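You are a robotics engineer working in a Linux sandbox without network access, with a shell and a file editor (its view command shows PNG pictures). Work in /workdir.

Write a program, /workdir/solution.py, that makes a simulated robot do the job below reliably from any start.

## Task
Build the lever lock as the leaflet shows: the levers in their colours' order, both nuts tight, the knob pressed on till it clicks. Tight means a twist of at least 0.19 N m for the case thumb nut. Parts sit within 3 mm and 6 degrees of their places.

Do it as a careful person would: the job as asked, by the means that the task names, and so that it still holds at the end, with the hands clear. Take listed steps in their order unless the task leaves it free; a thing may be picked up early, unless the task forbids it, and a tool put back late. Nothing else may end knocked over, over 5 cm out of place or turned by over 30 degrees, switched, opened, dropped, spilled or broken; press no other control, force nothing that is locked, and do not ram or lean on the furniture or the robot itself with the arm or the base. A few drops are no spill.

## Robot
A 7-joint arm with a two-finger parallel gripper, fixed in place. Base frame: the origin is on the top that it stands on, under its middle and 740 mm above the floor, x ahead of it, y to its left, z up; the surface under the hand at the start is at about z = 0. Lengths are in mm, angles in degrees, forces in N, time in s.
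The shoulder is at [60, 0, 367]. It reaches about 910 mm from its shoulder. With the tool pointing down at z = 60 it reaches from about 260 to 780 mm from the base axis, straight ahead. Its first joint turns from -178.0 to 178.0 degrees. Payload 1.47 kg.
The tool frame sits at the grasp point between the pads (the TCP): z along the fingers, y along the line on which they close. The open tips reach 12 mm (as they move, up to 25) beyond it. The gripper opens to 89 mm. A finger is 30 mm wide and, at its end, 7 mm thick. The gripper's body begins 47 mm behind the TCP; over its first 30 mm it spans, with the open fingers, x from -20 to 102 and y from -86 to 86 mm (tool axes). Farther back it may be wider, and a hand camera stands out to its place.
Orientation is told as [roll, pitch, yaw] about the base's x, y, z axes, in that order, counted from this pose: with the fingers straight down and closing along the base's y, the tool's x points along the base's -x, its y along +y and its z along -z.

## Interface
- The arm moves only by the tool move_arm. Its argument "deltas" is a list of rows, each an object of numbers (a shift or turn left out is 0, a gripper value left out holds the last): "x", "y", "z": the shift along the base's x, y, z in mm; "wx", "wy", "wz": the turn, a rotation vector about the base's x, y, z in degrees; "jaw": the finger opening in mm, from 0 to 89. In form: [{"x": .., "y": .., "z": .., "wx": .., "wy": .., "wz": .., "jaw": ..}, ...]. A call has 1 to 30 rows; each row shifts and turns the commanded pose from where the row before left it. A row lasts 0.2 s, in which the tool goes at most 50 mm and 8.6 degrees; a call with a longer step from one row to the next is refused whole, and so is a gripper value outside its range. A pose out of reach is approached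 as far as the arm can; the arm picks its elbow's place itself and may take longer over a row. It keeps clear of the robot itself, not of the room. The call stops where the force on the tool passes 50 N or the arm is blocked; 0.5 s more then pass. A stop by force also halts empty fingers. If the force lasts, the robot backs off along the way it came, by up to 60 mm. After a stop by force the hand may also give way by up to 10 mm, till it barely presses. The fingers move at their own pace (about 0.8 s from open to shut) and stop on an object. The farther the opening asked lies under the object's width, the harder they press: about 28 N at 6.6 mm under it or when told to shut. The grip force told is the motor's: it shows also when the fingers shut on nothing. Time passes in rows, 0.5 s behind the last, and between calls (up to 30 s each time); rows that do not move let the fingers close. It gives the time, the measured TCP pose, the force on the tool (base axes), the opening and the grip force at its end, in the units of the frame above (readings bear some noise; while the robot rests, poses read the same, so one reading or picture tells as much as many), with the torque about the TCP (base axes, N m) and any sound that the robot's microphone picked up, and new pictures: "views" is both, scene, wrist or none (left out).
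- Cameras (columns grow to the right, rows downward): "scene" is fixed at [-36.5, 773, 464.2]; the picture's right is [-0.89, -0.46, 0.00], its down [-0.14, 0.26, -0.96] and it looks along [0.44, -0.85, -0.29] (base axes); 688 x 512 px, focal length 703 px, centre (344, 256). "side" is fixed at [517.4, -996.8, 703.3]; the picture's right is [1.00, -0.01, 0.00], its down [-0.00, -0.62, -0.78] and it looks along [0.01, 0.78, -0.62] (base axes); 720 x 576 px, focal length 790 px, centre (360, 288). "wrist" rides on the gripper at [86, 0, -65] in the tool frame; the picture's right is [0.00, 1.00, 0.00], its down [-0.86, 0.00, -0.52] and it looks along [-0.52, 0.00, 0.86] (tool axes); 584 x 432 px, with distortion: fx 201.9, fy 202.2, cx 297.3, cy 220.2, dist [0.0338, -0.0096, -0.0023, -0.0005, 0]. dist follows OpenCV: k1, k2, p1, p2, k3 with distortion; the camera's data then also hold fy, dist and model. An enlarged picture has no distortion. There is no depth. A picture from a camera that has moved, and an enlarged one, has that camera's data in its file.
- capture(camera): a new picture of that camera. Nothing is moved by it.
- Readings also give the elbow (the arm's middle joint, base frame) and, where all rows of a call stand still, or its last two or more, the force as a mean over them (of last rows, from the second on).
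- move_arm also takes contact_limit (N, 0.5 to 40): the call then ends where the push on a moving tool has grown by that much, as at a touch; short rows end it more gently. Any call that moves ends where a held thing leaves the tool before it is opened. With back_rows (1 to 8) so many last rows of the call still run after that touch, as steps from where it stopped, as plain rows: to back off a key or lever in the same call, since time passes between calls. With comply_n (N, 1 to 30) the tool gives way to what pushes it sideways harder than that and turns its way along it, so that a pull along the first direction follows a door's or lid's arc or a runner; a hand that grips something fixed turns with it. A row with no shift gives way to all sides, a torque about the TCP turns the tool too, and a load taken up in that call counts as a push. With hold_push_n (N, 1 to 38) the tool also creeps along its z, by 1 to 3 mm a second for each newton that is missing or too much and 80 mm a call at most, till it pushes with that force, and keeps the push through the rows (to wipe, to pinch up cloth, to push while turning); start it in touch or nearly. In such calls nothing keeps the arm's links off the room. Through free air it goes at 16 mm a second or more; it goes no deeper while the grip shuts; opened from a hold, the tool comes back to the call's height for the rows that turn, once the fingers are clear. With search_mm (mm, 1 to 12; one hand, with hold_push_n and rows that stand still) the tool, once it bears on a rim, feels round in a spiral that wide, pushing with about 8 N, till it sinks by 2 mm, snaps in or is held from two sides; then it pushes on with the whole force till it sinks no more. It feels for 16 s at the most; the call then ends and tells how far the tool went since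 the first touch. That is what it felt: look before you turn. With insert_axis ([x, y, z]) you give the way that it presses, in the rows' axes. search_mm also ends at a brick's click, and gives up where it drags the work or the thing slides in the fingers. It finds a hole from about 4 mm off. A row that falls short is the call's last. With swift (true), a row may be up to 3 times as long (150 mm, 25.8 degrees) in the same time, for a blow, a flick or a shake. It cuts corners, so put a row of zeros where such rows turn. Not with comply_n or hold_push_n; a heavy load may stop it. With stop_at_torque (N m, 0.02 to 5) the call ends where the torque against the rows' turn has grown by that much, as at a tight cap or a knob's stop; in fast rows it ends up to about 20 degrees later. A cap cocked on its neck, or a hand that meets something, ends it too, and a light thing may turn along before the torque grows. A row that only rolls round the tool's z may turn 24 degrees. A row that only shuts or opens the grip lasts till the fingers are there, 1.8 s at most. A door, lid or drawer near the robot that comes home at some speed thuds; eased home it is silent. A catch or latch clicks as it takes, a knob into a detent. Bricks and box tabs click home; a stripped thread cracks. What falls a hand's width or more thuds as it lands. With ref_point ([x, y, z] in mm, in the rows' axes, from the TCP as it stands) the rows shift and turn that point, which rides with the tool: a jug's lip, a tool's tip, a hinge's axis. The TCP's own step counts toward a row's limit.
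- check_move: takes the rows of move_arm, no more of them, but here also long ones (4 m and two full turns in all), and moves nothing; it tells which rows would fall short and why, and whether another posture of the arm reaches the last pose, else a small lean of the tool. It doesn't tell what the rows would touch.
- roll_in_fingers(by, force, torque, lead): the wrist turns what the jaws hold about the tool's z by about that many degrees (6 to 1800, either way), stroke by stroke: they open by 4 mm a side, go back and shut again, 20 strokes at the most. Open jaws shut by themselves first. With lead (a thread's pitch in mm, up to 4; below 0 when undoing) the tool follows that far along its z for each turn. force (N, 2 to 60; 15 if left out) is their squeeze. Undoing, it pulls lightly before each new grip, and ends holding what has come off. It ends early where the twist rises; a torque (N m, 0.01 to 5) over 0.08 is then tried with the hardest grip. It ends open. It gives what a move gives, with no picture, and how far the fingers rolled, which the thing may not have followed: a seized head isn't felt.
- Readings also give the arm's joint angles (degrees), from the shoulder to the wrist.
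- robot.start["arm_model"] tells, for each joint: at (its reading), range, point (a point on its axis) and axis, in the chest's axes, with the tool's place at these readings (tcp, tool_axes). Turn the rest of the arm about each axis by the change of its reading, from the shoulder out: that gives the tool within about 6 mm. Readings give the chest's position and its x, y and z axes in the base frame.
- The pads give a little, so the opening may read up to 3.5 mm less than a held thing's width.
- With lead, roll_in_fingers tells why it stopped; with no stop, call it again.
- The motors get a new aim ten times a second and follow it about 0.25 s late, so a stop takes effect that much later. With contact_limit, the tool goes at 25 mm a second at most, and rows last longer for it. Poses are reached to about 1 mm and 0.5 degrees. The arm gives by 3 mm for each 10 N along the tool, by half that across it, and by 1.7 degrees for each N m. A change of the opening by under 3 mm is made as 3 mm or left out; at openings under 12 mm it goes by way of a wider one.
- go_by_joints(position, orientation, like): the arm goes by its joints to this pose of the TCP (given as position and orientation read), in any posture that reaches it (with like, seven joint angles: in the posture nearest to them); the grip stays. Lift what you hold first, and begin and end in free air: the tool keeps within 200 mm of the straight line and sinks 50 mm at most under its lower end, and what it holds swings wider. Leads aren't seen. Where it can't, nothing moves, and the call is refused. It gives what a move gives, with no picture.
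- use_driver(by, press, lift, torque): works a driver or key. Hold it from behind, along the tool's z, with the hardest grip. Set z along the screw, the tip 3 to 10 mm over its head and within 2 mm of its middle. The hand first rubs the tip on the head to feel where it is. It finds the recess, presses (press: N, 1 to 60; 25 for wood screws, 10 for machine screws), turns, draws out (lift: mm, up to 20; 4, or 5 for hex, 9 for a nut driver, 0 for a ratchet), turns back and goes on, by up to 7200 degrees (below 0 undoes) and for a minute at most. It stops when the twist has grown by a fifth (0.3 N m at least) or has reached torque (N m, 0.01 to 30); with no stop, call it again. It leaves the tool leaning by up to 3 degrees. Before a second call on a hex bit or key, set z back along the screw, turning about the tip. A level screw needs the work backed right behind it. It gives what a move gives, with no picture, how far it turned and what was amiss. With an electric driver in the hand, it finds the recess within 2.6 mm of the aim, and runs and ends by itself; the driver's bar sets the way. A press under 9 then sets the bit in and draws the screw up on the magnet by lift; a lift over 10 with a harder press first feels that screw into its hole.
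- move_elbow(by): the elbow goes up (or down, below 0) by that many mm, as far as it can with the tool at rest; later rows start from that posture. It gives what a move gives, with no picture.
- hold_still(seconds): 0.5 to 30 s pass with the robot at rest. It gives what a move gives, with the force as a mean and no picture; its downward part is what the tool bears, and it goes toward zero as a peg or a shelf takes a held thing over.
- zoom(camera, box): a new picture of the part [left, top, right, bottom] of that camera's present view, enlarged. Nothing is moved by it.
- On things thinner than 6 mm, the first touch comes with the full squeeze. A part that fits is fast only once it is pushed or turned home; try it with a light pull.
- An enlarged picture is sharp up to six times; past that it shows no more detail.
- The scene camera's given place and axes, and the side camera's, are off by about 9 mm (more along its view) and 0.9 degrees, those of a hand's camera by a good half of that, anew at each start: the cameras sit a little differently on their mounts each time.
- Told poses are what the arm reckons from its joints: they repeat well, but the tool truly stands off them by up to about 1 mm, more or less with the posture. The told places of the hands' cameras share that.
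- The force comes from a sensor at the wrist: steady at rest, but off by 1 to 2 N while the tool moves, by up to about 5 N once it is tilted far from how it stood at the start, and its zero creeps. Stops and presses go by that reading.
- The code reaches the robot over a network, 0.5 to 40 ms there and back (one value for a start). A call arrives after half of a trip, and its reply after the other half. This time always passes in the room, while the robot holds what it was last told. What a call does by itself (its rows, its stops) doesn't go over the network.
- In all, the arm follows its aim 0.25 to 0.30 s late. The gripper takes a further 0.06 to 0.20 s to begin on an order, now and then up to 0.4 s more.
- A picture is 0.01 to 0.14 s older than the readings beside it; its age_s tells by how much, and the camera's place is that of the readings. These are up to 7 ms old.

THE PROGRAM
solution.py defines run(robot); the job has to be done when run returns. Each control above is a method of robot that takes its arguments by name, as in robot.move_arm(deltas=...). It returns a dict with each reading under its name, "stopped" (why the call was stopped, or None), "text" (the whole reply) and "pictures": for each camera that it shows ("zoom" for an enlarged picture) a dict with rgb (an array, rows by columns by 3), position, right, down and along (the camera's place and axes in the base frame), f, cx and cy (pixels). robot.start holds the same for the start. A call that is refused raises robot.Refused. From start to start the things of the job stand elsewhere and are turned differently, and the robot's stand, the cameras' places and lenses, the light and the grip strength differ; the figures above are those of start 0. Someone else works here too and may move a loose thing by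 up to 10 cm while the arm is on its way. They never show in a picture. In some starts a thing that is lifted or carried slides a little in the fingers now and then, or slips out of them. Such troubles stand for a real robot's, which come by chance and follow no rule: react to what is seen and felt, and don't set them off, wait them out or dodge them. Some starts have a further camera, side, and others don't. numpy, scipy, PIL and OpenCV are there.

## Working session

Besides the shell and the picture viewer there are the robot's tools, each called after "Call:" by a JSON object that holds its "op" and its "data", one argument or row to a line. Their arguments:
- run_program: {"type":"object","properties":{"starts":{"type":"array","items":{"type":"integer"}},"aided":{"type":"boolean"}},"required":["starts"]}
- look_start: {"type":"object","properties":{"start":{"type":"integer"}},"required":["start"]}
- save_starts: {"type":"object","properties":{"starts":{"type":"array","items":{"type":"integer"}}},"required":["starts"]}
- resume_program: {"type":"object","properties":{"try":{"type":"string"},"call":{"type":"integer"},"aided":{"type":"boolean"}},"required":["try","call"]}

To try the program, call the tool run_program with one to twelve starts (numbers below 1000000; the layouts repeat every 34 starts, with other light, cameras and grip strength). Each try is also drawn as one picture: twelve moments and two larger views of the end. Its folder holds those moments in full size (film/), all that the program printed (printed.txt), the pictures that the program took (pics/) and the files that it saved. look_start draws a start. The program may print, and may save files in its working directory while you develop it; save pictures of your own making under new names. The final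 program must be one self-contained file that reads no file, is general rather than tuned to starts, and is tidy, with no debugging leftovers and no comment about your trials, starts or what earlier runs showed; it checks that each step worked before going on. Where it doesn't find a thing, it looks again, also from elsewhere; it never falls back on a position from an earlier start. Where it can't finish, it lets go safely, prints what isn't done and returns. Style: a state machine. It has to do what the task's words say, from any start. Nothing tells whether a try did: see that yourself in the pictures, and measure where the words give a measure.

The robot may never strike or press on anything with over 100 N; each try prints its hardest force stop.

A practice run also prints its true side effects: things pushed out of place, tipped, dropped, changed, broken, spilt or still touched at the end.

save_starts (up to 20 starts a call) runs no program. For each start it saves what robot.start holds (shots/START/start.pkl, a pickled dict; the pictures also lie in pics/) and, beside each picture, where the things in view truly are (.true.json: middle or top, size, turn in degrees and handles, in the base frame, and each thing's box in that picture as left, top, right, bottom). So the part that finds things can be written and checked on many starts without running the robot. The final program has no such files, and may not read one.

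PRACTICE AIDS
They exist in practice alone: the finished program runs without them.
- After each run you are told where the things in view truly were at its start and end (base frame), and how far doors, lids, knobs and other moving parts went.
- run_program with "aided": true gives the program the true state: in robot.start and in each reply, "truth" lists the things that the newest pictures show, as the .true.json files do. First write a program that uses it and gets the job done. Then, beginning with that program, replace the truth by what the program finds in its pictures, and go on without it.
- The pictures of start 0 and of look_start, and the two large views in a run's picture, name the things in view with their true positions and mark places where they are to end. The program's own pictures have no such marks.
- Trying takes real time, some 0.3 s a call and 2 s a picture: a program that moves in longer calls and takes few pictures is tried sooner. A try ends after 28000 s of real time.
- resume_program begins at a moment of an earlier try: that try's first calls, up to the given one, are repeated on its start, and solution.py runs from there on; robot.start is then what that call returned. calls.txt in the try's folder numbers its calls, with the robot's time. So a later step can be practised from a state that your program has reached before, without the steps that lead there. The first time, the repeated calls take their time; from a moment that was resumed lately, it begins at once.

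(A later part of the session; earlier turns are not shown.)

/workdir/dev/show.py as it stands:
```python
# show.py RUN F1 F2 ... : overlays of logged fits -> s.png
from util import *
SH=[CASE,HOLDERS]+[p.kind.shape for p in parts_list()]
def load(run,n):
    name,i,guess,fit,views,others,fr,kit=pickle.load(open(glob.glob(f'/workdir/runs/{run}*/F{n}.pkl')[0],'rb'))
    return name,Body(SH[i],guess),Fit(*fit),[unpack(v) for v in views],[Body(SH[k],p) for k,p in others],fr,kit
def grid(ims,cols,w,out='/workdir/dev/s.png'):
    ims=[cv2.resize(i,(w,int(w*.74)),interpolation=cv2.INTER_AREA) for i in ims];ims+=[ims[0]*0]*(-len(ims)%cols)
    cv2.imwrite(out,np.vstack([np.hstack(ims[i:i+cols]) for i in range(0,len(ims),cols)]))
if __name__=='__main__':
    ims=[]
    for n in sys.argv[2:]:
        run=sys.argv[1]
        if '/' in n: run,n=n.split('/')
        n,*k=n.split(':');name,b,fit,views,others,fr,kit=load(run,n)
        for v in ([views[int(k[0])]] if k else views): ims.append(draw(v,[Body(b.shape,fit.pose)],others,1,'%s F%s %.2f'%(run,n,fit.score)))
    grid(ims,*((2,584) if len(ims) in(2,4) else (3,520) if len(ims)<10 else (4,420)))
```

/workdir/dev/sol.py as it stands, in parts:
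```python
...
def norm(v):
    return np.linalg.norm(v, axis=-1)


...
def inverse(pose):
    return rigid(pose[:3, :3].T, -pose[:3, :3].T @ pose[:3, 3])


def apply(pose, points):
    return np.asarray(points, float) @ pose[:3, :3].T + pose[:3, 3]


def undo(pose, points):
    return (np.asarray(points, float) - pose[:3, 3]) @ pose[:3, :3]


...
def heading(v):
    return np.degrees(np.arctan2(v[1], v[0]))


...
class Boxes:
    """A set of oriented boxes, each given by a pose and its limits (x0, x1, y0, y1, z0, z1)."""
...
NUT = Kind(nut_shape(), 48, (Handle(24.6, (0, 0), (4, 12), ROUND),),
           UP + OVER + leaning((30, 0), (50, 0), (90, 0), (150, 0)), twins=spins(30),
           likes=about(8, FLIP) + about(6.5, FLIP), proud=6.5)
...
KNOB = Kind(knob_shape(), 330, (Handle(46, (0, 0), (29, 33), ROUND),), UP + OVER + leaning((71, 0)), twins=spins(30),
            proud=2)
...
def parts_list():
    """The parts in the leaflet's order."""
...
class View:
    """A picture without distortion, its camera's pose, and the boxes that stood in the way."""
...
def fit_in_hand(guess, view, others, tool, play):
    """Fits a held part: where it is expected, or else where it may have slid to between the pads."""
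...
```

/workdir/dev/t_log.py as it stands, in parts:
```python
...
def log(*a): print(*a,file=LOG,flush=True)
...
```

View /workdir/dev/s.png

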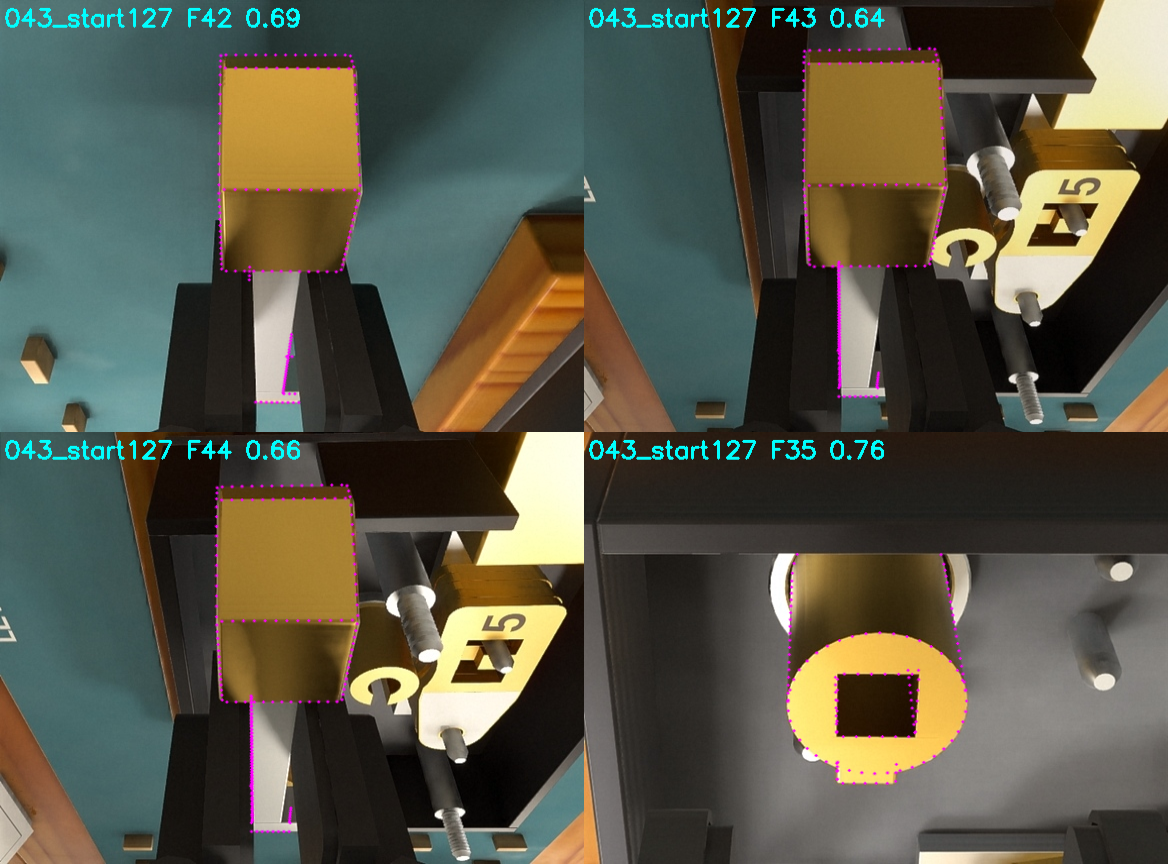

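```bash
cd /workdir; cat src/d_vision.py; cat dev/util.py | head -60; cat dev/y8.py
```

```text
# ------------------------------------------------------------------------------------------------ vision

Fit = namedtuple("Fit", "pose score seen")     # score: how much of the model's edges the pictures bear out


def camera_pose(picture):
    axes = np.c_[picture["right"], picture["down"], picture["along"]]
    return rigid(Rotation.from_matrix(axes).as_matrix(), picture["position"])


def sample(image, pixels, fill=0):
    pixels = np.float32(pixels)
    return cv2.remap(image, pixels[..., 0], pixels[..., 1], cv2.INTER_LINEAR, borderValue=(fill,) * 4)


def slopes_of(image, blur):
    image = cv2.GaussianBlur(np.float32(image), (0, 0), blur)
    return cv2.Sobel(image, -1, 1, 0, scale=1 / 8), cv2.Sobel(image, -1, 0, 1, scale=1 / 8)


def evened(weight, directions):
    """Weights under which the many points of a long straight edge count for less."""
    angle = np.arctan2(directions[:, 1], directions[:, 0])
    return weight / (np.cos(angle[:, None] - np.arange(12) * np.pi / 12) ** 16
                     @ np.bincount(np.int32(np.round(angle * 12 / np.pi)) % 12, weight, 12) + 0.1 * weight.sum()) ** 0.7


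def direction_bits(normals, rounding):
    """For each edge, the one of eight bits that stands for its direction."""
    return np.uint8(1 << np.int32(heading(normals.T) / 22.5 + 8 + rounding) % 8)


class View:
    """A picture without distortion, its camera's pose, and the boxes that stood in the way."""

    def __init__(self, picture, pose, screens=None):
        self.rgb, self.pose, self.screens = picture["rgb"], pose, screens
        self.f, self.centre = picture["f"], np.array([picture["cx"], picture["cy"]]) - 0.5
        self.size = np.array(self.rgb.shape[1::-1])
        self.claimed = np.zeros(self.rgb.shape[:2], np.uint8)      # the edges of known bodies, by direction

    @property
    def eye(self):
        return self.pose[:3, 3]

    def project(self, points):
        p = undo(self.pose, points)
        return p[..., :2] / np.maximum(p[..., 2:], 1.0) * self.f + self.centre

    def shows(self, pixels, margin=2):
        return ((pixels > margin) & (pixels < self.size - 1 - margin)).all(-1)

    def scale(self, point):
        """Pixels per mm at a point."""
        return self.f / max(undo(self.pose, point)[2], 1.0)

    def spread(self, image, plane, size):
        """An image of this view as it falls on a plane, on a grid of whole x and y."""
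        lens = np.array([[self.f, 0, self.centre[0]], [0, self.f, self.centre[1]], [0, 0, 1]])
        return cv2.warpPerspective(image, lens @ (inverse(self.pose) @ plane)[:3, [1, 0, 3]], tuple(size[::-1]),
                                   flags=cv2.INTER_LINEAR | cv2.WARP_INVERSE_MAP)

    @lru_cache(8)
    def slopes(self):
        return slopes_of(self.rgb, 0.8)

    @cached_property
    def unscreened(self):
        """A mask of the pixels that the fingers and the robot's stand leave free."""
        mask = np.ones(self.rgb.shape[:2], np.uint8)
        for pixels in map(self.project, self.screens.fillings()):
            if self.shows(pixels, -9999).any():
                cv2.fillConvexPoly(mask, cv2.convexHull(np.int32(pixels[self.shows(pixels, -9999)])), 0)
        return cv2.erode(mask, np.ones((5, 5)), borderValue=0)

    def contour(self, body, others=(), most=None):
        """The visible edge points of a body, with their weights, their pixels and the edges' normals there."""
        points, along, weight = body.shape.contour(undo(body.pose, self.eye), most)
        points = apply(body.pose, points)
        pixels = self.project(points)
        keep = self.shows(pixels)
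        for other in (*others, self.screens):
            if other is not None and keep.any():
                keep[keep] = ~other.hide(points[keep], self.eye)
        points, pixels = points[keep], pixels[keep]
        along = self.project(points + 0.1 * along[keep] @ body.pose[:3, :3].T) - pixels
        return points, weight[keep], pixels, unit(along) @ [[0, 1], [-1, 0]]

    def claim(self, bodies):
        """Marks the edges of these bodies, so that they do not pass for those of another."""
        for body in bodies:
            points, _, pixels, normals = self.contour(body)
            if len(points):
                reach = int(np.clip(self.scale(points.mean(0)) + 0.5, 2, 12))
                around = lattice(*[range(-reach, reach + 1)] * 2)
                x, y = np.clip(np.int32(pixels + 0.5) + around[norm(around) < reach + 0.5, None], 0, self.size - 1).T
                bits = direction_bits(normals, 0) | direction_bits(normals, 1)
                np.bitwise_or.at(self.claimed, (y, x), bits[:, None])

    def is_claimed(self, pixels, normals):
        return self.claimed[tuple(np.int32(pixels + 0.5).T[::-1])] & direction_bits(normals, 0.5) > 0

    def edges_across(self, pixels, normals, reach, count=4):
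        """The offsets and strengths (0 to 1) of the best edges on a line across each point."""
        offsets = np.arange(-reach - 1, reach + 2)
        line = pixels[:, None] + offsets[:, None] * normals[:, None]
        gx, gy = (sample(slope, line) for slope in self.slopes())
        nx, ny = normals[:, 0, None, None], normals[:, 1, None, None]
        across, along = norm(gx * nx + gy * ny), norm(gy * nx - gx * ny)
        left, mid, right = across[:, :-2], across[:, 1:-1], across[:, 2:]
        strongest = cv2.dilate(across, np.ones((1, 7)))[:, 1:-1]
        peak = (mid > left) & (mid >= right) & (mid > 0.5 * strongest)
        strength = np.maximum(mid - 1.5 * along[:, 1:-1] - 0.8, 0) * peak
        offset = offsets[1:-1] + 0.5 * (right - left) / np.maximum(2 * mid - left - right, 1e-6) * peak
        best = np.argsort(-strength, 1)[:, :count]
        strength = np.take_along_axis(strength, best, 1)
        return np.take_along_axis(offset, best, 1), strength / (strength + 5)

    def motion(self, points, normals):
        """How far each edge point moves across its edge, in pixels, as it shifts by 1 mm along x, y and z."""
        p = undo(self.pose, points)
        local = np.c_[normals, -np.sum(normals * p[:, :2], 1) / p[:, 2]] * (self.f / p[:, 2:])
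        return local @ self.pose[:3, :3].T


def refine(body, views, others=(), spread=(3, 3, 3, 5, 5, 5), frame=np.eye(4), reach=3.0, slack=0.15, most=900):
    """Fits a body's pose to the edges in the views.

    spread is how far the pose may be off, along and about the axes of frame; reach is how far from the
    model an edge is sought, and slack how far the views may disagree, both in mm.
    """
    shape, pose = body
    axes = np.kron(np.eye(2), frame[:3, :3])
    prior = axes @ np.diag(1 / np.square(spread)) @ axes.T
    score = seen = 0.0
    rounds = np.geomspace(reach, min(reach, 4 * slack), 4 if reach > 1.5 else 2)
    for wide, narrow in zip(rounds, np.r_[rounds[1:], 2 * slack]):
        pivot = apply(pose, shape.middle)
        rows = []
        for view in views:
            points, weight, pixels, normals = view.contour(Body(shape, pose), others, most)
            if len(points) < 8:
                continue
            motion = view.motion(points, normals)
            scale = norm(motion)[:, None]
            offset, strength = view.edges_across(pixels, normals, int(np.clip(wide * np.median(scale), 3, 45)))
            slope = np.c_[motion, np.radians(np.cross(points - pivot, motion))] / scale
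            even = evened(weight, normals)
            rows.append(np.c_[slope, offset / scale, strength, weight, np.maximum(slack, 0.7 / scale),
                              even * weight.sum() / even.sum(), view.is_claimed(pixels, normals)])
        if not rows:
            return Fit(pose, 0.0, 0.0)
        slope, offset, strength, weight, blur, even, claimed = np.split(np.vstack(rows), (6, 10, 14, 15, 16, 17), 1)
        weight = weight[:, 0]
        back = step_between(pose, body.pose, shape.middle)
        step = np.zeros(6)
        for width in np.geomspace(wide / 2, narrow / 2, 6):
            width = np.maximum(width, blur)
            belief = strength * np.exp(-0.5 * np.square((offset - (slope @ step)[:, None]) / width))
            share = belief / (belief.sum(1, keepdims=True) + 0.15)
            worth = weight * min(0.3, 40 * len(rows) / weight.sum()) / np.square(width[:, 0])
            step = np.linalg.solve(slope.T @ (slope * (worth * share.sum(1))[:, None]) + prior,
                                   slope.T @ (worth * (share * offset).sum(1)) + prior @ back)
        pose = nudged(pose, step, pivot)
        match = strength * np.exp(-0.5 * np.square((offset - (slope @ step)[:, None]) / (1.5 * blur)))
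        match = np.where(claimed, np.minimum(match, 0.3), match)
        score, seen = match.max(1) @ even[:, 0] / weight.sum(), weight.sum()
    return Fit(pose, score, seen)
import pickle,glob,cv2,time,sys
from sol import *
from sheet import sheet
from truths import truth
def unpack(p): return View(dict(rgb=cv2.imdecode(p[0],1),f=p[1],cx=p[2][0]+.5,cy=p[2][1]+.5),p[3],Boxes(p[4]))
def last(s,f='survey.pkl'): return sorted(glob.glob(f'/workdir/runs/*_start{s}/{f}'))[-1]
def survey(s):
    d=pickle.load(open(last(s),'rb'))
    return d[0],[[unpack(p) for p in st] for st in d[2] if st],{k:[unpack(p) for p in v] for k,v in (d[3] if len(d)>3 else {}).items()}
def draw(view,bodies=(),others=(),z=1,text=''):
    im=cv2.resize(view.rgb[...,::-1],None,fx=z,fy=z,interpolation=cv2.INTER_CUBIC)
    for b in bodies:
        _,w,px,n=view.contour(b,others)
        for q in px: cv2.circle(im,tuple(int(v) for v in (q+.5)*z*16-8),int(14*z),(255,0,255),-1,cv2.LINE_AA,4)
    cv2.putText(im,text,(4,26),0,.8,(255,255,0),2)
    return im
from show import *
import re
def rel(fr,p): return (heading((inverse(fr)@p)[:3,0])+45)%90-45
for d in sorted(glob.glob('/workdir/runs/042*')+glob.glob('/workdir/runs/041*')+glob.glob('/workdir/runs/037*')):
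    run=d.split('/')[-1];o=[]
    for m in map(re.compile(r'  F(\d+) fit_in_hand spindle').match,open(d+'/log.txt')):
        if m and len(o)<12:
            name,b,fit,views,others,fr,kit=load(run,m[1]);f=fit_in_hand(b,views[0],others,fr,2.)
            o.append('%.0f>%.0f(%.2f %d)'%(rel(fr,b.pose),rel(fr,f.pose),f.score,angle_between(undo(f.pose,views[0].eye),EZ)))
    print(run[-3:],' '.join(o).replace('0.','.'),flush=True)
```

```bash
cd /workdir; dev/L 043_start105 | grep -n -i -E "spindle|follower|knob" | tail -40; dev/L 043_start114 | sed -n '/DROP key/,$p' | cut -c1-170 | head -60
```

```text
167:  sight spindle 0.68@46,-120 0.30@46,-120
168:  sight knob 0.66@286,-54
176:  sight spindle 0.66@46,-120 0.29@46,-120
177:  sight knob 0.71@286,-54
185:  sight spindle 0.64@46,-120 0.30@46,-120
186:  sight knob 0.71@286,-54
192:  sight spindle 0.64@45,-120 0.27@45,-120
193:  sight knob 0.73@285,-54
199:  sight spindle 0.66@45,-120 0.29@45,-120
200:  sight knob 0.69@286,-54
203:  F75 spindle 0.64 seen 155 [-0.1 -0.1 -0.2 -0.0 0.1 -0.9] at [45.8 -120.1 40.9] tilt 0.1
205:  F76 hand spindle 0.65 seen 91 [-0.1 0.5 -0.2 0.4 -0.1 1.1] at [46.0 -120.3 73.5] tilt 0.5
206:  DROP spindle row 8
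207:!! FAILURE the spindle slipped
208:  true knob spindle [-49.0 31.0 71.0] tilt 88
209:  F77 spindle 0.17 seen 143 [0.8 -0.2 -2.6 3.6 -8.2 3.0] at [-41.2 33.8 59.9] tilt 9.0
211:  sight spindle 0.60@-49,30
212:  F78 spindle 0.65 seen 257 [0.0 0.1 -0.3 -0.4 0.6 0.2] at [-49.2 31.1 71.1] tilt 87.3
215:  F79 hand spindle 0.54 seen 77 [-0.2 -0.5 0.1 0.7 -0.1 0.2] at [-49.9 30.8 83.6] tilt 87.5
216:  F80 hand spindle 0.59 seen 76 [0.5 0.8 0.1 -0.3 -0.2 0.0] at [109.8 -229.6 63.3] tilt 90.4
217:  true knob spindle [112.0 -231.0 5.0] tilt 89
218:  F81 spindle 0.68 seen 266 [1.7 -1.1 0.8 4.7 12.0 -0.2] at [111.9 -231.0 5.8] tilt 88.8
220:  F82 hand spindle 0.54 seen 111 [-0.1 -0.3 0.3 -0.1 -0.3 1.2] at [111.7 -231.0 18.0] tilt 88.3
221:  F83 hand spindle 0.53 seen 111 [0.3 1.2 0.2 0.6 0.3 -0.4] at [-42.8 33.4 105.2] tilt 0.7
223:  F84 hand spindle 0.36 seen 112 [0.1 -0.8 -0.1 3.0 0.0 6.5] at [-41.0 33.4 105.2] tilt 0.8
225:  true knob spindle [-43.0 34.0 63.0] tilt 0
226:  F85 seat spindle 0.51 seen 73 [-0.8 -0.1 0.3 -0.2 -0.2 2.8] at [-42.8 33.9 62.8] tilt 0.3
227:  F86 knob 0.66 seen 246 [-0.0 -0.4 -0.1 -0.1 0.2 -119.9] at [286.0 -55.2 33.2] tilt 0.0
229:  F87 hand knob 0.67 seen 152 [0.2 0.5 -0.3 0.5 -0.1 -0.0] at [285.6 -55.3 45.8] tilt 0.5
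230:  DROP knob row 7
231:!! FAILURE the knob slipped
232:  true door knob [214.0 -16.0 33.0] tilt 0
234:  sight knob 0.55@213,-16
235:  F88 knob 0.63 seen 266 [-0.0 0.1 0.1 0.1 -0.0 0.1] at [213.2 -16.3 33.2] tilt 0.0
237:  F89 hand knob 0.69 seen 163 [-0.3 -0.1 -0.5 0.1 -0.1 0.0] at [212.9 -16.8 45.4] tilt 0.1
238:  F90 hand knob 0.71 seen 162 [-0.2 -0.1 0.1 0.0 -0.1 -0.0] at [-42.1 34.3 124.5] tilt 0.5
240:  F91 hand knob 0.69 seen 162 [0.1 -0.0 0.1 -0.0 -0.0 -0.0] at [-42.0 34.3 124.0] tilt 0.2
242:  true door knob [-42.0 34.0 91.0] tilt 0
243:  F92 seat knob 0.68 seen 141 [-0.1 -0.2 1.2 0.0 0.2 -0.0] at [-42.1 33.8 91.2] tilt 0.1
244:  F93 seat knob 0.69 seen 131 [-0.6 -1.0 0.4 0.0 0.3 0.0] at [-42.6 33.0 90.4] tilt 0.3
  DROP key row 7
  F92 hand key 0.37 seen 54 [-6.4 1.0 13.6 0.7 -22.0 -1.2] at [7.5 3.2 115.0] tilt 22.0
  case 0.30 seen 1150 0.3s 
!! FAILURE the key slipped
  true bit key [41.0 -9.0 74.0] tilt 84
  F93 key 0.29 seen 264 [3.5 -1.4 9.0 3.5 11.4 -1.0] at [17.5 2.6 84.0] tilt 11.9
  case 0.35 seen 1923 1.0s 
  sight key 0.26@111,-120 0.57@42,-8
  F94 key 0.50 seen 427 [0.0 0.1 -0.5 0.1 0.1 0.1] at [42.0 -8.9 73.8] tilt 83.5
  plan TABLE cost 20.5 w27/38 tip [1.0 -6.8 69.3] pick r506 roll -4 lean 1,-14  end r542 roll 38 lean -21,-22 tilt 90
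!! FAILURE the fingers did not close on the key
== survey key call 958 real 1629 mem 366
  true bit key [34.0 -0.0 70.0] tilt 90
  case 0.34 seen 4449 2.5s 
  F95 key 0.51 seen 469 [-7.2 7.9 -4.5 5.5 -40.9 -27.9] at [34.8 -1.0 69.7] tilt 89.9
  plan seat cost 8.4 w28/35 tip [-0.0 -9.0 61.6] pick r515 roll 100 lean -39,4  end r488 roll 95 lean 49,-5 tilt 0
  F96 hand key 0.42 seen 207 [-0.1 -0.5 0.0 1.7 0.1 -0.0] at [35.6 -1.4 93.3] tilt 90.0
!! FAILURE the key slipped
  true bit key [-69.0 79.0 28.0] tilt 110
  F97 key 0.15 seen 241 [0.1 -0.3 6.5 -0.8 -1.1 179.5] at [14.1 3.7 81.5] tilt 0.9
  case 0.35 seen 2006 1.2s 
  sight key 0.31@111,-119 0.27@-21,108 0.59@-68,78
  F98 key 0.58 seen 455 [-0.2 -0.1 -0.7 0.1 0.1 0.1] at [-68.7 78.1 28.2] tilt 109.3
!! FAILURE no grip was found for the key
== survey key call 1063 real 1718 mem 388
  case 0.30 seen 2670 1.0s 
  F99 key 0.57 seen 314 [0.5 0.2 0.4 -0.9 -0.1 0.4] at [-68.2 78.3 28.7] tilt 109.8
!! FAILURE no grip was found for the key
== survey key call 1124 real 1754 mem 388
  case 0.36 seen 4513 1.3s 
!! SKIPPED key
== finish key call 1178 real 1780 mem 388
```

```bash
cd /workdir; grep -H "left the tool" runs/*/log.txt | sed -E 's/^runs\///; s/\/log.txt: +/ /; s/ t[0-9]+ move_a//; s/M\[[^]]*\]//; s/ j\[[^]]*\]//; s/stopped in row.*//' | awk '{w=$NF; sub("w","",w); if (w+0>1.0) print}' | cut -c1-170; echo; grep -c "left the tool" runs/*/log.txt | awk -F: '{s+=$2} END{print s" in all"}'; echo "--- slips flagged w/o the message or with fingers not shut:"; for f in runs/03[3-9]*/log.txt runs/04*/log.txt; do awk -v f=$f '/^    #/{last=$0} /DROP/{d=NR} /^!! FAILURE.*slipped/{ if (last !~ / w0\.[0-9]/ && NR-d>4) print f, $4,$5, substr(last,1,150)}' $f; done | sed -E 's/^runs\///; s/\/log.txt//; s/M\[[^]]*\]//; s/ j\[[^]]*\]//'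 | cut -c1-190
```

```text
037_start57 #1170 n1 d[0.0 0.0 0.0] -> [-151.3 10.9 39.0] F[-1.7 0.3 7.4]  w29.2 
037_start57 #1986 n24 d[8.2 8.8 -11.4] -> [84.2 -290.1 90.6] F[-0.3 2.9 -1.0]  w21.1 
037_start57 #2071 n24 d[8.9 4.3 -9.1] -> [79.4 -290.5 90.1] F[0.3 0.4 -0.8]  w20.7 
037_start57 #2152 n24 d[8.8 4.5 -9.6] -> [84.3 -289.8 91.2] F[-0.3 1.6 -0.4]  w21.1 
037_start57 #2246 n16 d[12.0 2.9 -10.4] -> [83.8 -295.7 97.6] F[0.4 -3.3 -1.8]  w21.1 
043_start111 #186 n23 d[0.2 -0.0 -31.9] contact=2.5 -> [30.0 -24.2 75.2] F[-0.6 0.2 2.0]  w4.8 

61 in all
--- slips flagged w/o the message or with fingers not shut:
037_start57 white lever     #1171 t1169 move_a n7 d[0.0 0.0 28.1] contact=25 -> [-151.4 10.6 64.8] F[0.0 -0.2 -1.8]  w9.2 
037_start57 white lever     #1176 t1179 move_a n12 d[0.0 0.1 -50.7] contact=4 -> [87.0 -279.2 36.5] F[-0.5 -0.4 -0.2]  w2.7 
037_start57 knob slipped     #7367 t8871 move_a n4 d[0.0 0.0 12.7] contact=25 -> [408.1 -63.8 43.0] F[-1.0 -1.2 2.1]  w22.8  stops so far:3, the hardest at 58 
043_start111 red lever     #186 t230 move_a n23 d[0.2 -0.0 -31.9] contact=2.5 -> [30.0 -24.2 75.2] F[-0.6 0.2 2.0]  w4.8 stopped in 
```

```bash
cd /workdir; cat src/h_plan.py
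```

```text
# ------------------------------------------------------------------------------------------ planning holds

Grips = namedtuple("Grips", "poses costs width give")   # tool poses in a part's frame that share one orientation
Plan = namedtuple("Plan", "cost grip width give opening target seating")    # give: how much narrower it may turn out
STEEPEST = 68                       # the most that the tool may lean
HANDY = 540                         # the distance from the shoulder at which it can lean every way
REGRIP = 2.5                        # the cost of putting a part down and taking it anew
UPS = np.unique(np.round([(turn(z=a) @ turn(y=b))[:3, 2] for a, b in lattice(span(0, 360, 7.5), span(0, 180, 7.5))], 6),
                axis=0)             # the ways up that are tried for putting a part down


@lru_cache(1)
def grips_of(kind):
    """All the ways to hold a part, each with a cost that grows as the hold gets less sure."""
    families = []
    for handle in kind.handles:
        face = lattice(span(*handle.across, 1.5), span(*handle.up, 1))
        balance = undo(handle.frames[0], kind.shape.balance)[::2]
        places = lattice(span(handle.across[0] - 12, handle.across[1] + 12, 3),
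                         handle.depths or np.arange(handle.up[1] - 2.3, handle.up[0] - 24, -2.0))
        for tilt in range(-180, 180, 10):
            axes = turn(y=-tilt) @ DOWN
            side, along = axes[:3:2, 0], axes[:3:2, 2]
            tips = places + (0, PAD * abs(along[0]))
            deep, off = (tips[:, None] - face) @ along, (face - tips[:, None]) @ side
            patch = (deep > 0.6 * handle.margin) & (deep < 28) & (np.abs(off) < PAD - handle.margin)
            share = patch / np.maximum(patch.sum(1, keepdims=True), 1)
            middle = share @ face
            spread = np.sum(share * norm(face - middle[:, None]), 1)
            costs = ((2 + kind.mass * norm(middle - balance) / 700) / (spread + 2) + np.abs(np.sum(share * off, 1)) / 25
                     + 4 / np.clip((deep * patch).max(1), 1, 14))
            kept = np.flatnonzero(patch.any(1))
            kept = kept[np.argsort(costs[kept])]
            poses = np.tile(axes, (len(kept), 1, 1))
            poses[:, :3:2, 3] = tips[kept] - along * tip_reach(handle.width)
            families += [Grips(frame @ poses @ hand, costs[kept], handle.width, 4)
                         for frame in handle.frames for hand in spins(180) if len(kept)]
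    return families


def pinch(shape, grip):
    """What the pads meet of a part as they close: the place of its middle, its width and the hold's cost."""
    x, y, z = undo(grip, shape.skin).T
    inside = np.minimum(PAD - np.abs(x), -z)        # how far inside the pads' outline each point lies
    if (inside > 3).sum() < 20:
        return 0.0, 0.0, np.inf
    low, high = y[inside > 0].min(), y[inside > 0].max()
    slant = max(y[inside > 3].min() - low, high - y[inside > 3].max()) / 3
    left, right = (np.c_[x, z][(inside > 0) & (np.abs(y - side) < 0.7)] for side in (low, high))
    skew = KDTree(left).query(right)[0].min() / (high - low + 0.1)
    lever = norm((left.mean(0) + right.mean(0)) / 2 - undo(grip, shape.balance)[::2])
    cost = 1 + 5 * slant + 4 * skew + lever / 12 + 4 / min(inside.max(), 12)
    return (low + high) / 2, high - low, cost if max(slant, skew) < 0.6 and 3 < high - low < 70 else np.inf


def pinches(part, terrain):
    """Ways to take a part as it lies by whatever of it the pads meet; it may turn as they close."""
    shape, families = part.kind.shape, []
    flattest = min(part.pose[:3, :3].T, key=lambda axis: abs(axis[2]))
    for yaw, tilt, aside in lattice(range(0, 360, 15), range(-45, 46, 15), range(-18, 19, 6)):
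        tips = shift(*apply(part.pose, shape.balance)) @ turn(z=heading(flattest) + yaw) @ shift(aside, 0, -10)
        tips = tips @ turn(y=tilt) @ DOWN
        for settled in (False, True):
            middle, width, cost = pinch(shape, inverse(part.pose) @ tips)
            tool = tips @ shift(0, middle, -tip_reach(min(width, 70)))
            if not settled:
                tips = shift(z=max(terrain.lifts([tool], jaw_points(round(min(width, 70))))[0, 3] + 0.8, 0)) @ tips
        if np.isfinite(cost):
            families.append(Grips((inverse(part.pose) @ tool)[None], np.array([cost]), width, width - 2))
    return families


def fits_between_fingers(shape, grips, width):
    """For each grip, whether nothing of the part but its handle is in the hand's way."""
    skin = shape.skin[::max(1, len(shape.skin) // 900)]
    local = np.abs((skin - grips[:, None, :3, 3]) @ grips[:, :3, :3] + (0, 0, 99))
    x, y, behind = local[..., 0], local[..., 1], tip_reach(width) + 99 - local[..., 2]
    finger = (x < PAD + 1) & (y > width / 2 + 0.6) & (y < width / 2 + 20) & (behind > -0.5)
    return ~(finger | ((behind > 50) & (x < 60))).any(1)


def slips_off(shape, pose, grip, width):
    """Whether the opened fingers can be drawn off a part without catching on it."""
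    tools = [withdrawn(pose @ grip, distance) for distance in (15, 30, 45, 60)]
    return fits_between_fingers(shape, inverse(pose) @ tools, width + RELEASE_SPARE).all()


def sampled(shape, family, count):
    """Some of a family's grips, from the best to the worst."""
    kept = np.arange(0, len(family.poses), max(len(family.poses) // count, 1))
    kept = kept[fits_between_fingers(shape, family.poses[kept], family.width)]
    return family._replace(poses=family.poses[kept], costs=family.costs[kept])


def cheapest(options, count):
    return sorted((option for option in options if option[0] < 99), key=lambda option: option[0])[:count]


def best_of(*plans):
    return min(filter(None, plans), key=lambda plan: plan.cost, default=None)


def lean_cost(lean):
    return np.where(lean < STEEPEST, lean / 90 + (lean / 50) ** 2, np.inf)


@lru_cache(1)
def falls_of(shape):
    """For each way up in which a part may be let go: its foot's level, the way up it comes to lie in, the risk."""
    feet, apart = (shape.hull @ UPS.T).min(0), np.degrees(np.arccos(np.clip(UPS @ UPS.T, -1, 1)))
    heights = UPS @ shape.balance - feet
    rests = np.where(apart < 11, heights + 0.012 * apart, np.inf).argmin(1)
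    for _ in range(6):
        rests = rests[rests]
    margins = np.where(apart[np.ix_(rests, rests)] > 35, apart, 180).min(1)
    risks = angle_between(UPS, UPS[rests]) / 15 + (heights - heights[rests]) / 6 + (15 / margins) ** 2
    return feet, rests, np.where(margins > 10, risks, np.inf)


def table_costs(shape, family):
    """What it costs to hold a part by each of these grips while it is on the table in each way up."""
    axes = family.poses[0][:3, :3]
    lowest = family.poses[:, :3, 3] @ UPS.T + (hand_hull(round(family.width + 6)) @ axes.T @ UPS.T).min(0)
    costs = lean_cost(angle_between(UPS, -axes[:, 2]) + 3) + 5 * np.abs(UPS @ axes[:, 1])
    return np.where(lowest > falls_of(shape)[0] + 0.4, np.float16(costs), np.inf)


def drop_costs(terrain, tools, opening, drop):
    """What it costs to let go at each tool pose, for want of room or height."""
    lifts = np.maximum(terrain.lifts(tools, hand_points(round(opening))) + 0.4, 0)[:, 1:]
    return np.where(lifts <= drop, 0.5 / ROOMS[2:] + lifts / max(drop, 4), np.inf).min(1)


class Planner:
    """Finds a grip that serves both where a part lies and where it is to go."""

    def __init__(self, chain, kit, others, part):
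        self.chain, self.kit, self.others, self.part, self.shape = chain, kit, others, part, part.kind.shape
        self.around, self.at_seat = (Terrain(kit, others, at) for at in (part.body.middle, (kit @ part.seat)[:3, 3]))
        self.families, self.picks = self.rated(grips_of(part.kind)), {}

    def strain(self, poses):
        """How awkward each tool pose is for the arm; without end where it is out of reach."""
        poses = np.reshape(poses, (-1, 4, 4))
        if not len(poses):
            return np.zeros(0)
        joints, reached = self.chain.solve(poses)
        cost = 0.4 * (joints[:, 6] / 150) ** 4 + np.maximum(15 - joints[:, 5], 0) / 8 + 0.3 * (joints[:, 3] < 42)
        return np.where(reached, cost + lean_cost(angle_between(poses[:, :3, 2], -EZ)), np.inf)

    def rated(self, families):
        """The families of grips that the arm can take where the part lies, each with its strain."""
        fresh = [family for family in families if (self.part.pose @ family.poses[0])[2, 2] < -0.3]
        costs = self.strain([self.part.pose @ family.poses[0] for family in fresh])
        return [(cost, family) for cost, family in zip(costs, fresh) if np.isfinite(cost)]

    def pickable(self, family):
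        """The grips of a family for which there is room where the part lies, and the openings for them."""
        if id(family.poses) not in self.picks:
            hand = hand_points(round(family.width + PICK_SPARE))
            kept = np.flatnonzero(self.around.room(self.part.pose @ family.poses, hand[::9]) >= 0)
            kept = kept[fits_between_fingers(self.shape, family.poses[kept], family.width)]
            kept = np.r_[kept[:110], kept[110::max(len(kept) // 110, 1)]]
            room = self.around.room(self.part.pose @ family.poses[kept], hand)
            kept, room = kept[room >= 0.5], room[room >= 0.5]
            self.picks[id(family.poses)] = (
                family._replace(poses=family.poses[kept], costs=family.costs[kept] + 0.8 / room),
                family.width + PICK_SPARE + np.minimum(room, 6))
        return self.picks[id(family.poses)]

    def choose(self, options, terrain, seating):
        """The best plan among options of (cost so far, family of grips, the part's pose at the end)."""
        best, (spare, drop) = None, (RELEASE_SPARE, self.part.kind.drop) if seating else (6, 1)
        for cost, family, target in sorted(options, key=lambda option: option[0] + option[1].costs[0]):
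            if not cost + family.costs[0] < (best.cost - 0.15 if best else 99):
                break
            grips, openings = self.pickable(family)
            totals = cost + grips.costs + drop_costs(terrain, target @ grips.poses, family.width + spare, drop)
            for index in np.argsort(totals)[:3]:
                total, grip = totals[index], grips.poses[index]
                if total < (best.cost if best else 99) and self.serves(grip, family.width, target):
                    best = Plan(total, grip, family.width, family.give, openings[index], target, seating)
        return best

    def serves(self, grip, width, target):
        """Whether a grip has not failed before, and can be taken and left again at both ends."""
        ends = np.array([self.part.pose, target])
        return (not any(np.allclose((ends[0] @ grip)[:3, :3], pose[:3, :3], atol=0.1) for pose in self.part.refused)
                and all(slips_off(self.shape, end, grip, width) for end in ends)
                and np.isfinite(self.strain(ends @ grip)).all())

    def seatings(self, families):
        """For each family, the part's poses in its seat to which the arm can bring it, with their costs."""
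        kind, seat = self.part.kind, self.kit @ self.part.seat
        options = [(number, 0.3 * (other > 0 and not kind.proud), seat @ twin)
                   for number, family in enumerate(families) for other, twin in enumerate(kind.twins)
                   if (twin @ family.poses[0])[2, 2] < (-0.999 if kind is NUT else -0.37)]
        strains = self.strain([target @ families[number].poses[0] for number, _, target in options])
        found = [[] for _ in families]
        for (number, cost, target), strain in zip(options, strains):
            found[number].append((cost + 1.5 * strain, target))
        return [cheapest(options, 4) for options in found]

    def to_seat(self):
        seatings = self.seatings([family for _, family in self.families])
        return self.choose([(cost + more, family, target) for (cost, family), options in zip(self.families, seatings)
                            for more, target in options], self.at_seat, True)

    @cached_property
    def falls(self):
        """The ways up that the part comes to lie in, and the costs of letting it go; what was tried costs more."""
        _, rests, risks = falls_of(self.shape)
        return rests, risks + REGRIP + sum(2.0 * (angle_between(UPS, up) < 14) for up in self.part.releases)

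    @cached_property
    def prospects(self):
        """For each family and each way up: its best grip to begin with, and the cost all the way to the seat."""
        kind, (rests, risks), every = self.part.kind, self.falls, grips_of(self.part.kind)
        families = [sampled(self.shape, family, max(6000 // len(every), 12)) for family in every]
        families = [family for family in families if len(family.poses)]
        seated = [np.min([cost + drop_costs(self.at_seat, target @ grips, width + RELEASE_SPARE, kind.drop)
                          for cost, target in options[:2]] + [np.full(len(grips), 40)], 0)
                  for (grips, _, width, _), options in zip(families, self.seatings(families))]
        tables = [table_costs(self.shape, family) for family in families]
        firsts, totals = np.zeros((len(families), len(UPS)), np.int16), np.full((len(families), len(UPS)), 40.0)
        for _ in range(4):
            onward = risks + totals.min(0)[rests]
            for number, (family, table, direct) in enumerate(zip(families, tables, seated)):
                costs = table.T + family.costs + np.minimum(direct, (table + onward).min(1))
                firsts[number], totals[number] = costs.argmin(1), np.minimum(costs.min(1), 50)
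        return families, firsts, totals

    def outlook(self, targets, terrain):
        """What it costs to go on after the part has been let go in each of these poses, all the same way up."""
        families, firsts, totals = self.prospects
        number = (UPS @ targets[0][2, :3]).argmax()
        rest = self.falls[0][number]
        best = np.argsort(totals[:, rest])[:20]
        grips = np.array([families[family].poses[firsts[family, rest]] for family in best])
        rested = targets @ nudged(np.eye(4), np.r_[0, 0, 0, rotation_vector(aligning(UPS[rest], UPS[number]))],
                                  self.shape.middle)
        rested[:, 2, 3] += Body(self.shape, targets[0]).foot - Body(self.shape, rested[0]).foot
        tools = np.reshape(rested[:, None] @ grips, (-1, 4, 4))
        costs = self.strain(tools) + 20 * (terrain.room(tools, hand_points(40)[::7], -3) < 2)
        return (np.minimum(costs.reshape(len(targets), -1), 20) + totals[best, rest]).min(1)

    def free_spots(self):
        """Places at a handy reach, flat and clear far enough around, with their costs and what stands there."""
        terrain = Terrain(self.kit, self.others, self.kit[:3, 3], 500, 2.0)
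        uneven = cv2.morphologyEx(terrain.heights, cv2.MORPH_GRADIENT, np.ones((3, 3))) > 1
        tall = terrain.heights > MAT_TOP + 2
        spots = apply(self.kit, lattice(span(-280, 300, 10), span(-280, 110, 10), (0,)))
        flat, clear = (2 * cv2.distanceTransform(np.uint8(~mask), cv2.DIST_L2, 3)[terrain.cells(spots)]
                       for mask in (uneven, tall))
        spots[:, 2] = terrain.heights[terrain.cells(spots)]
        off = np.abs(norm((spots - SHOULDER)[:, :2]) - HANDY)
        costs = (off / 60 + (off / 150) ** 4 + norm(spots - self.part.body.middle) / 300 + (spots[:, 2] < 5) * 0.5
                 + np.maximum(self.shape.radius + 60 - clear, 0) / 15 + 99 * (spots[:, 2] > MAT_TOP + 2)
                 + 12 * np.maximum(1 - flat / (self.shape.radius + 14), 0))
        costs -= costs.min()
        for _ in range(6):
            cost, spot = costs.min(), spots[costs.argmin()]
            costs[norm(spots - spot) < 60] = np.inf
            yield cost, spot, Terrain(self.kit, self.others, spot)

    def placings(self, up, spot, terrain):
        """The poses on a spot, with one way up, in which the part has room, and what it costs to go on from them."""
        targets = np.array([shift(*spot) @ spin @ self.shape.standing(up) for spin in spins(30)])
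        costs = self.outlook(targets, terrain)
        return [(cost, target) for cost, target, room in zip(costs, targets, terrain.room(targets, self.shape.skin, -1))
                if room > 5]

    def parkings(self, pose, grip):
        """The poses in which the part may be put down as it hangs in the fingers; the best first."""
        for _, spot, terrain in islice(self.free_spots(), 3):
            options = [(cost + self.strain(target @ grip)[0] + drop_costs(terrain, [target @ grip], 45, 20)[0], target)
                       for cost, target in self.placings(pose[2, :3], spot, terrain)]
            yield from (target for _, target in cheapest(options, 4))

    def to_table(self, families, most_turn):
        """A plan that puts the part down on a free spot, so that the rest of its way gets easier."""
        (rests, risks), turns, options = self.falls, angle_between(UPS, self.part.pose[2, :3]), []
        onward = np.where(turns <= most_turn, self.prospects[2].min(0)[rests], 99)
        risks = risks + 2 * REGRIP * ((turns[rests] < 30) & (onward > 2 * REGRIP))      # no nearer to the right way up
        for cost, family in families:
            grips = self.pickable(family)[0]
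            if len(grips.poses):
                costs = cost + risks + (table_costs(self.shape, grips).T + grips.costs).min(1)
                options += [(costs[up] + onward[up], costs[up] - grips.costs.min(), family, up)
                            for up in np.argsort(costs + onward)[:4]]
        options, best = cheapest(options, 120), None
        for extra, spot, terrain in self.free_spots() if options else ():
            if best and best.cost < options[0][0] + 0.5 * extra + 3.5:
                break
            placings = {up: self.placings(UPS[up], spot, terrain) for up in {option[3] for option in options}}
            placed = [(cost + more, family, target) for _, cost, family, up in options for more, target in placings[up]]
            strains = self.strain([target @ family.poses[0] for _, family, target in placed])
            best = best_of(best, self.choose([(cost + 0.5 * (strain + extra), *rest)
                                              for (cost, *rest), strain in zip(placed, strains)], terrain, False))
        return best

    def plan(self):
        """Straight to the seat if a good grip does for that; else by way of the table, if that is surer."""
        best = self.to_seat()
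        if not best or best.cost > 5.5:
            best = best_of(best, self.to_table(self.families, 180))
        if not best or best.cost > 14:
            best = best_of(best, self.to_table(self.rated(pinches(self.part, self.around)), 20))
        return best
```

```bash
cd /workdir; for f in runs/029*/log.txt runs/033*/log.txt runs/035*/log.txt runs/037*/log.txt runs/04[1-3]*/log.txt; do awk -v f=$f '/^==/{st=$2; if(st=="lift"){t0=t}} /^    #/{last=$0; t=substr($2,2)+0} /DROP/{d=NR} /^!! FAILURE.*slipped/{ if (NR-d>6) {match(last,/row [0-9]+/); r=substr(last,RSTART,RLENGTH); match(last,/-> \[[^]]*\]/); print f, $4,$5, st, "dt",t-t0, r, substr(last,RSTART,RLENGTH)}}' $f; done | sed -E 's/^runs\///; s/\/log.txt//' | cut -c1-190
```

```text
029_start64 yellow lever carry dt 4 row 7 -> [-94.0 -47.9 113.5]
029_start64 follower slipped carry dt 4 row 7 -> [173.0 -139.7 126.6]
029_start64 follower slipped carry dt 6 row 19 -> [184.7 -75.9 86.6]
029_start64 follower slipped carry dt 3 row 4 -> [172.0 -74.9 100.2]
029_start64 first nut carry dt 4 row 8 -> [10.0 -171.4 95.7]
033_start36 red lever carry dt 3 row 3 -> [-202.2 51.4 89.2]
033_start38 keep slipped carry dt 3 row 7 -> [196.6 -147.8 154.3]
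033_start45 second nut carry dt 3 row 4 -> [-22.6 -210.2 84.9]
033_start52 second nut carry dt 3 row 4 -> [80.1 -199.2 100.3]
033_start58 dead bolt carry dt 3 row 4 -> [-132.8 -65.8 111.4]
035_start76 dead bolt carry dt 3 row 6 -> [-93.4 -52.9 110.8]
037_start50 cover slipped lift dt 1 row 4 -> [247.1 75.3 62.4]
037_start50 first nut carry dt 5 row 5 -> [165.6 -199.4 93.4]
037_start50 key slipped insert dt 7  -> [12.8 3.4 166.3]
037_start53 curtain slipped insert dt 10  -> [13.9 9.7 173.6]
037_start55 latch bolt insert dt 9  -> [39.3 30.8 93.4]
037_start56 red lever carry dt 4 row 8 -> [-1.3 -7.5 99.9]
037_start56 key slipped insert dt 8  -> [13.0 3.8 179.0]
037_start57 green lever lift dt 1 row 5 -> [-166.6 146.5 57.1]
037_start57 white lever lift dt 2  -> [-151.4 10.6 64.8]
037_start57 white lever set_down dt 12  -> [87.0 -279.2 36.5]
037_start57 keep slipped carry dt 4 row 6 -> [139.5 -211.4 105.9]
037_start57 knob slipped lift dt 1  -> [408.1 -63.8 43.0]
037_start60 keep slipped insert dt 10  -> [91.4 -2.5 135.2]
041_start40 latch bolt carry dt 3 row 5 -> [-114.6 72.7 102.2]
041_start40 second nut carry dt 2 row 4 -> [-65.8 -197.6 85.1]
041_start42 red lever lift dt 2 row 5 -> [-230.1 53.6 57.7]
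041_start61 keep slipped carry dt 5 row 16 -> [110.9 -27.6 154.2]
042_start104 keep slipped carry dt 3 row 4 -> [195.1 -133.9 115.5]
042_start118 red lever lift dt 1 row 4 -> [-226.4 52.2 57.5]
042_start125 red lever carry dt 3 row 4 -> [-152.6 50.4 97.2]
042_start128 first nut lift dt 2 row 4 -> [-8.0 -221.5 39.6]
042_start128 knob slipped carry dt 4 row 9 -> [72.1 8.8 129.3]
043_start103 key slipped insert dt 10  -> [14.5 3.1 183.5]
043_start105 dead bolt carry dt 2 row 3 -> [-135.2 -68.2 110.0]
043_start111 red lever insert dt 12 row 15 -> [30.0 -24.2 75.2]
043_start111 red lever park dt 17 row 7 -> [108.4 -158.7 133.9]
043_start111 yellow lever insert dt 128 row 9 -> [17.4 -23.2 87.8]
043_start114 red lever carry dt 3 row 7 -> [-88.5 31.4 98.6]
043_start114 white lever carry dt 5 row 10 -> [-4.0 -17.4 112.9]
043_start114 key slipped insert dt 8  -> [13.8 4.5 179.4]
043_start114 key slipped carry dt 6 row 16 -> [15.1 -24.0 164.5]
043_start117 second nut carry dt 6 row 17 -> [-63.2 -112.8 96.1]
043_start127 knob slipped park dt 14 row 16 -> [110.7 -182.3 136.9]
```

```bash
cd /workdir/dev; cat > z1.py <<'E'
from show import *
import re
from multiprocessing import Pool
KINDS={id(p.kind.shape):p for p in parts_list()}
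def grown(v,m):
    it=[(p,(np.sort(np.reshape(l,(3,2)),1)+(-m,m)).ravel()) for p,l in v.screens.items[:8]]+v.screens.items[8:]
    return View(dict(rgb=v.rgb,f=v.f,cx=v.centre[0]+.5,cy=v.centre[1]+.5),v.pose,Boxes(it))
def one(d):
    run=d.split('/')[-1];out=[];cnt=Counter();eye=None
    for m in map(re.compile(r'  F(\d+) fit_in_hand (.*) score').match,open(d+'/log.txt')):
        if not m: continue
        cnt[m[2]]+=1
        if cnt[m[2]]>3: continue
        name,b,fit,views,others,fr,kit=load(run,m[1]);kind=KINDS[id(b.shape)].kind;eye=undo(fr,views[0].eye)
        fs=[fit_in_hand(b,grown(views[0],g),others,fr,kind.play) for g in (0,1.0)]
        dd=norm(apply(fs[0].pose-fs[1].pose,b.shape.hull)).max()
        def yy(f): 
            h=inverse(fr)@f.pose;return 'y%.1f z%.1f s%.2f n%d'%(apply(h,b.shape.middle)[1],(heading(h[:3,0])+45)%90-45,f.score,f.seen)
        if dd>.5 and kind not in(NUT,KNOB): out.append('  F%s %s d%.1f  %s | %s'%(m[1],m[2],dd,yy(fs[0]),yy(fs[1])))
    return run+' eye '+str(np.round(eye,1))+'\n'+'\n'.join(out)
if __name__=='__main__':
    with Pool(2) as p:
        for o in p.imap(one,sorted(sum((glob.glob('/workdir/runs/%s*'%r) for r in sys.argv[1:]),[]))): print(o,flush=True)
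E
OMP_NUM_THREADS=1 timeout 570 python3 z1.py 043 042
```

```text
042_start104 eye [ 82.1   0.1 -63.2]
  F11 dead bolt d0.6  y0.5 z0.1 s0.68 n224 | y0.5 z0.1 s0.67 n210
042_start113 eye [ 89.6   0.8 -69.6]
  F69 spindle d0.6  y0.4 z9.6 s0.47 n91 | y0.2 z9.0 s0.56 n68
  F70 spindle d1.9  y0.7 z-5.4 s0.47 n91 | y0.2 z6.8 s0.52 n71
042_start118 eye [ 87.2  -0.1 -55.7]
  F60 cover d0.7  y4.2 z-0.4 s0.44 n263 | y4.2 z-0.5 s0.42 n233
042_start121 eye [ 80.1   4.5 -51.5]

042_start123 eye [ 84.4   5.9 -68.7]
  F35 follower d1.7  y-8.7 z-20.2 s0.64 n88 | y-8.2 z-18.5 s0.64 n56
042_start124 eye [ 86.2  -0.1 -57.2]
  F69 spindle d0.8  y0.0 z32.6 s0.56 n96 | y0.1 z33.3 s0.63 n63
042_start125 eye [ 95.1   5.2 -75.4]
  F20 green lever d0.6  y0.4 z-0.1 s0.70 n181 | y0.4 z-0.3 s0.73 n163
  F91 key d0.9  y0.4 z0.2 s0.63 n86 | y0.4 z0.2 s0.68 n54
042_start128 eye [ 85.9   1.1 -64.1]
  F3 dead bolt d3.1  y0.2 z0.1 s0.40 n166 | y0.0 z-0.2 s0.41 n146
  F4 dead bolt d5.7  y0.1 z0.2 s0.58 n154 | y-0.0 z-0.1 s0.47 n142
  F72 spindle d0.6  y0.7 z17.7 s0.54 n92 | y0.6 z17.2 s0.67 n63
  F73 spindle d0.6  y0.7 z16.5 s0.49 n92 | y0.5 z16.2 s0.61 n63
  F74 spindle d0.6  y0.5 z13.7 s0.46 n92 | y0.3 z14.9 s0.57 n65
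043_start103 eye [ 84.    3.4 -64.9]
  F91 key d0.5  y-0.8 z0.3 s0.55 n127 | y-0.6 z0.3 s0.61 n54
  F92 key d13.3  y-1.9 z-5.6 s0.32 n79 | y-1.7 z-15.2 s0.32 n65
043_start105 eye [ 92.   -0.1 -76.4]

043_start111 eye [ 95.    0.2 -76.6]

043_start114 eye [ 83.1  -0.9 -64.2]
  F24 blue lever d0.7  y0.1 z0.4 s0.68 n183 | y0.0 z0.2 s0.72 n164
  F92 key d70.8  y1.2 z-1.0 s0.31 n56 | y4.8 z18.3 s0.43 n35
043_start117 eye [ 85.8  -1.4 -65.2]

043_start127 eye [ 85.6  -6.7 -52.7]
  F43 latch bolt d2.4  y1.9 z-1.4 s0.64 n149 | y0.8 z-0.1 s0.67 n106
  F286 key d0.9  y0.4 z0.1 s0.51 n110 | y0.3 z0.1 s0.67 n78
```

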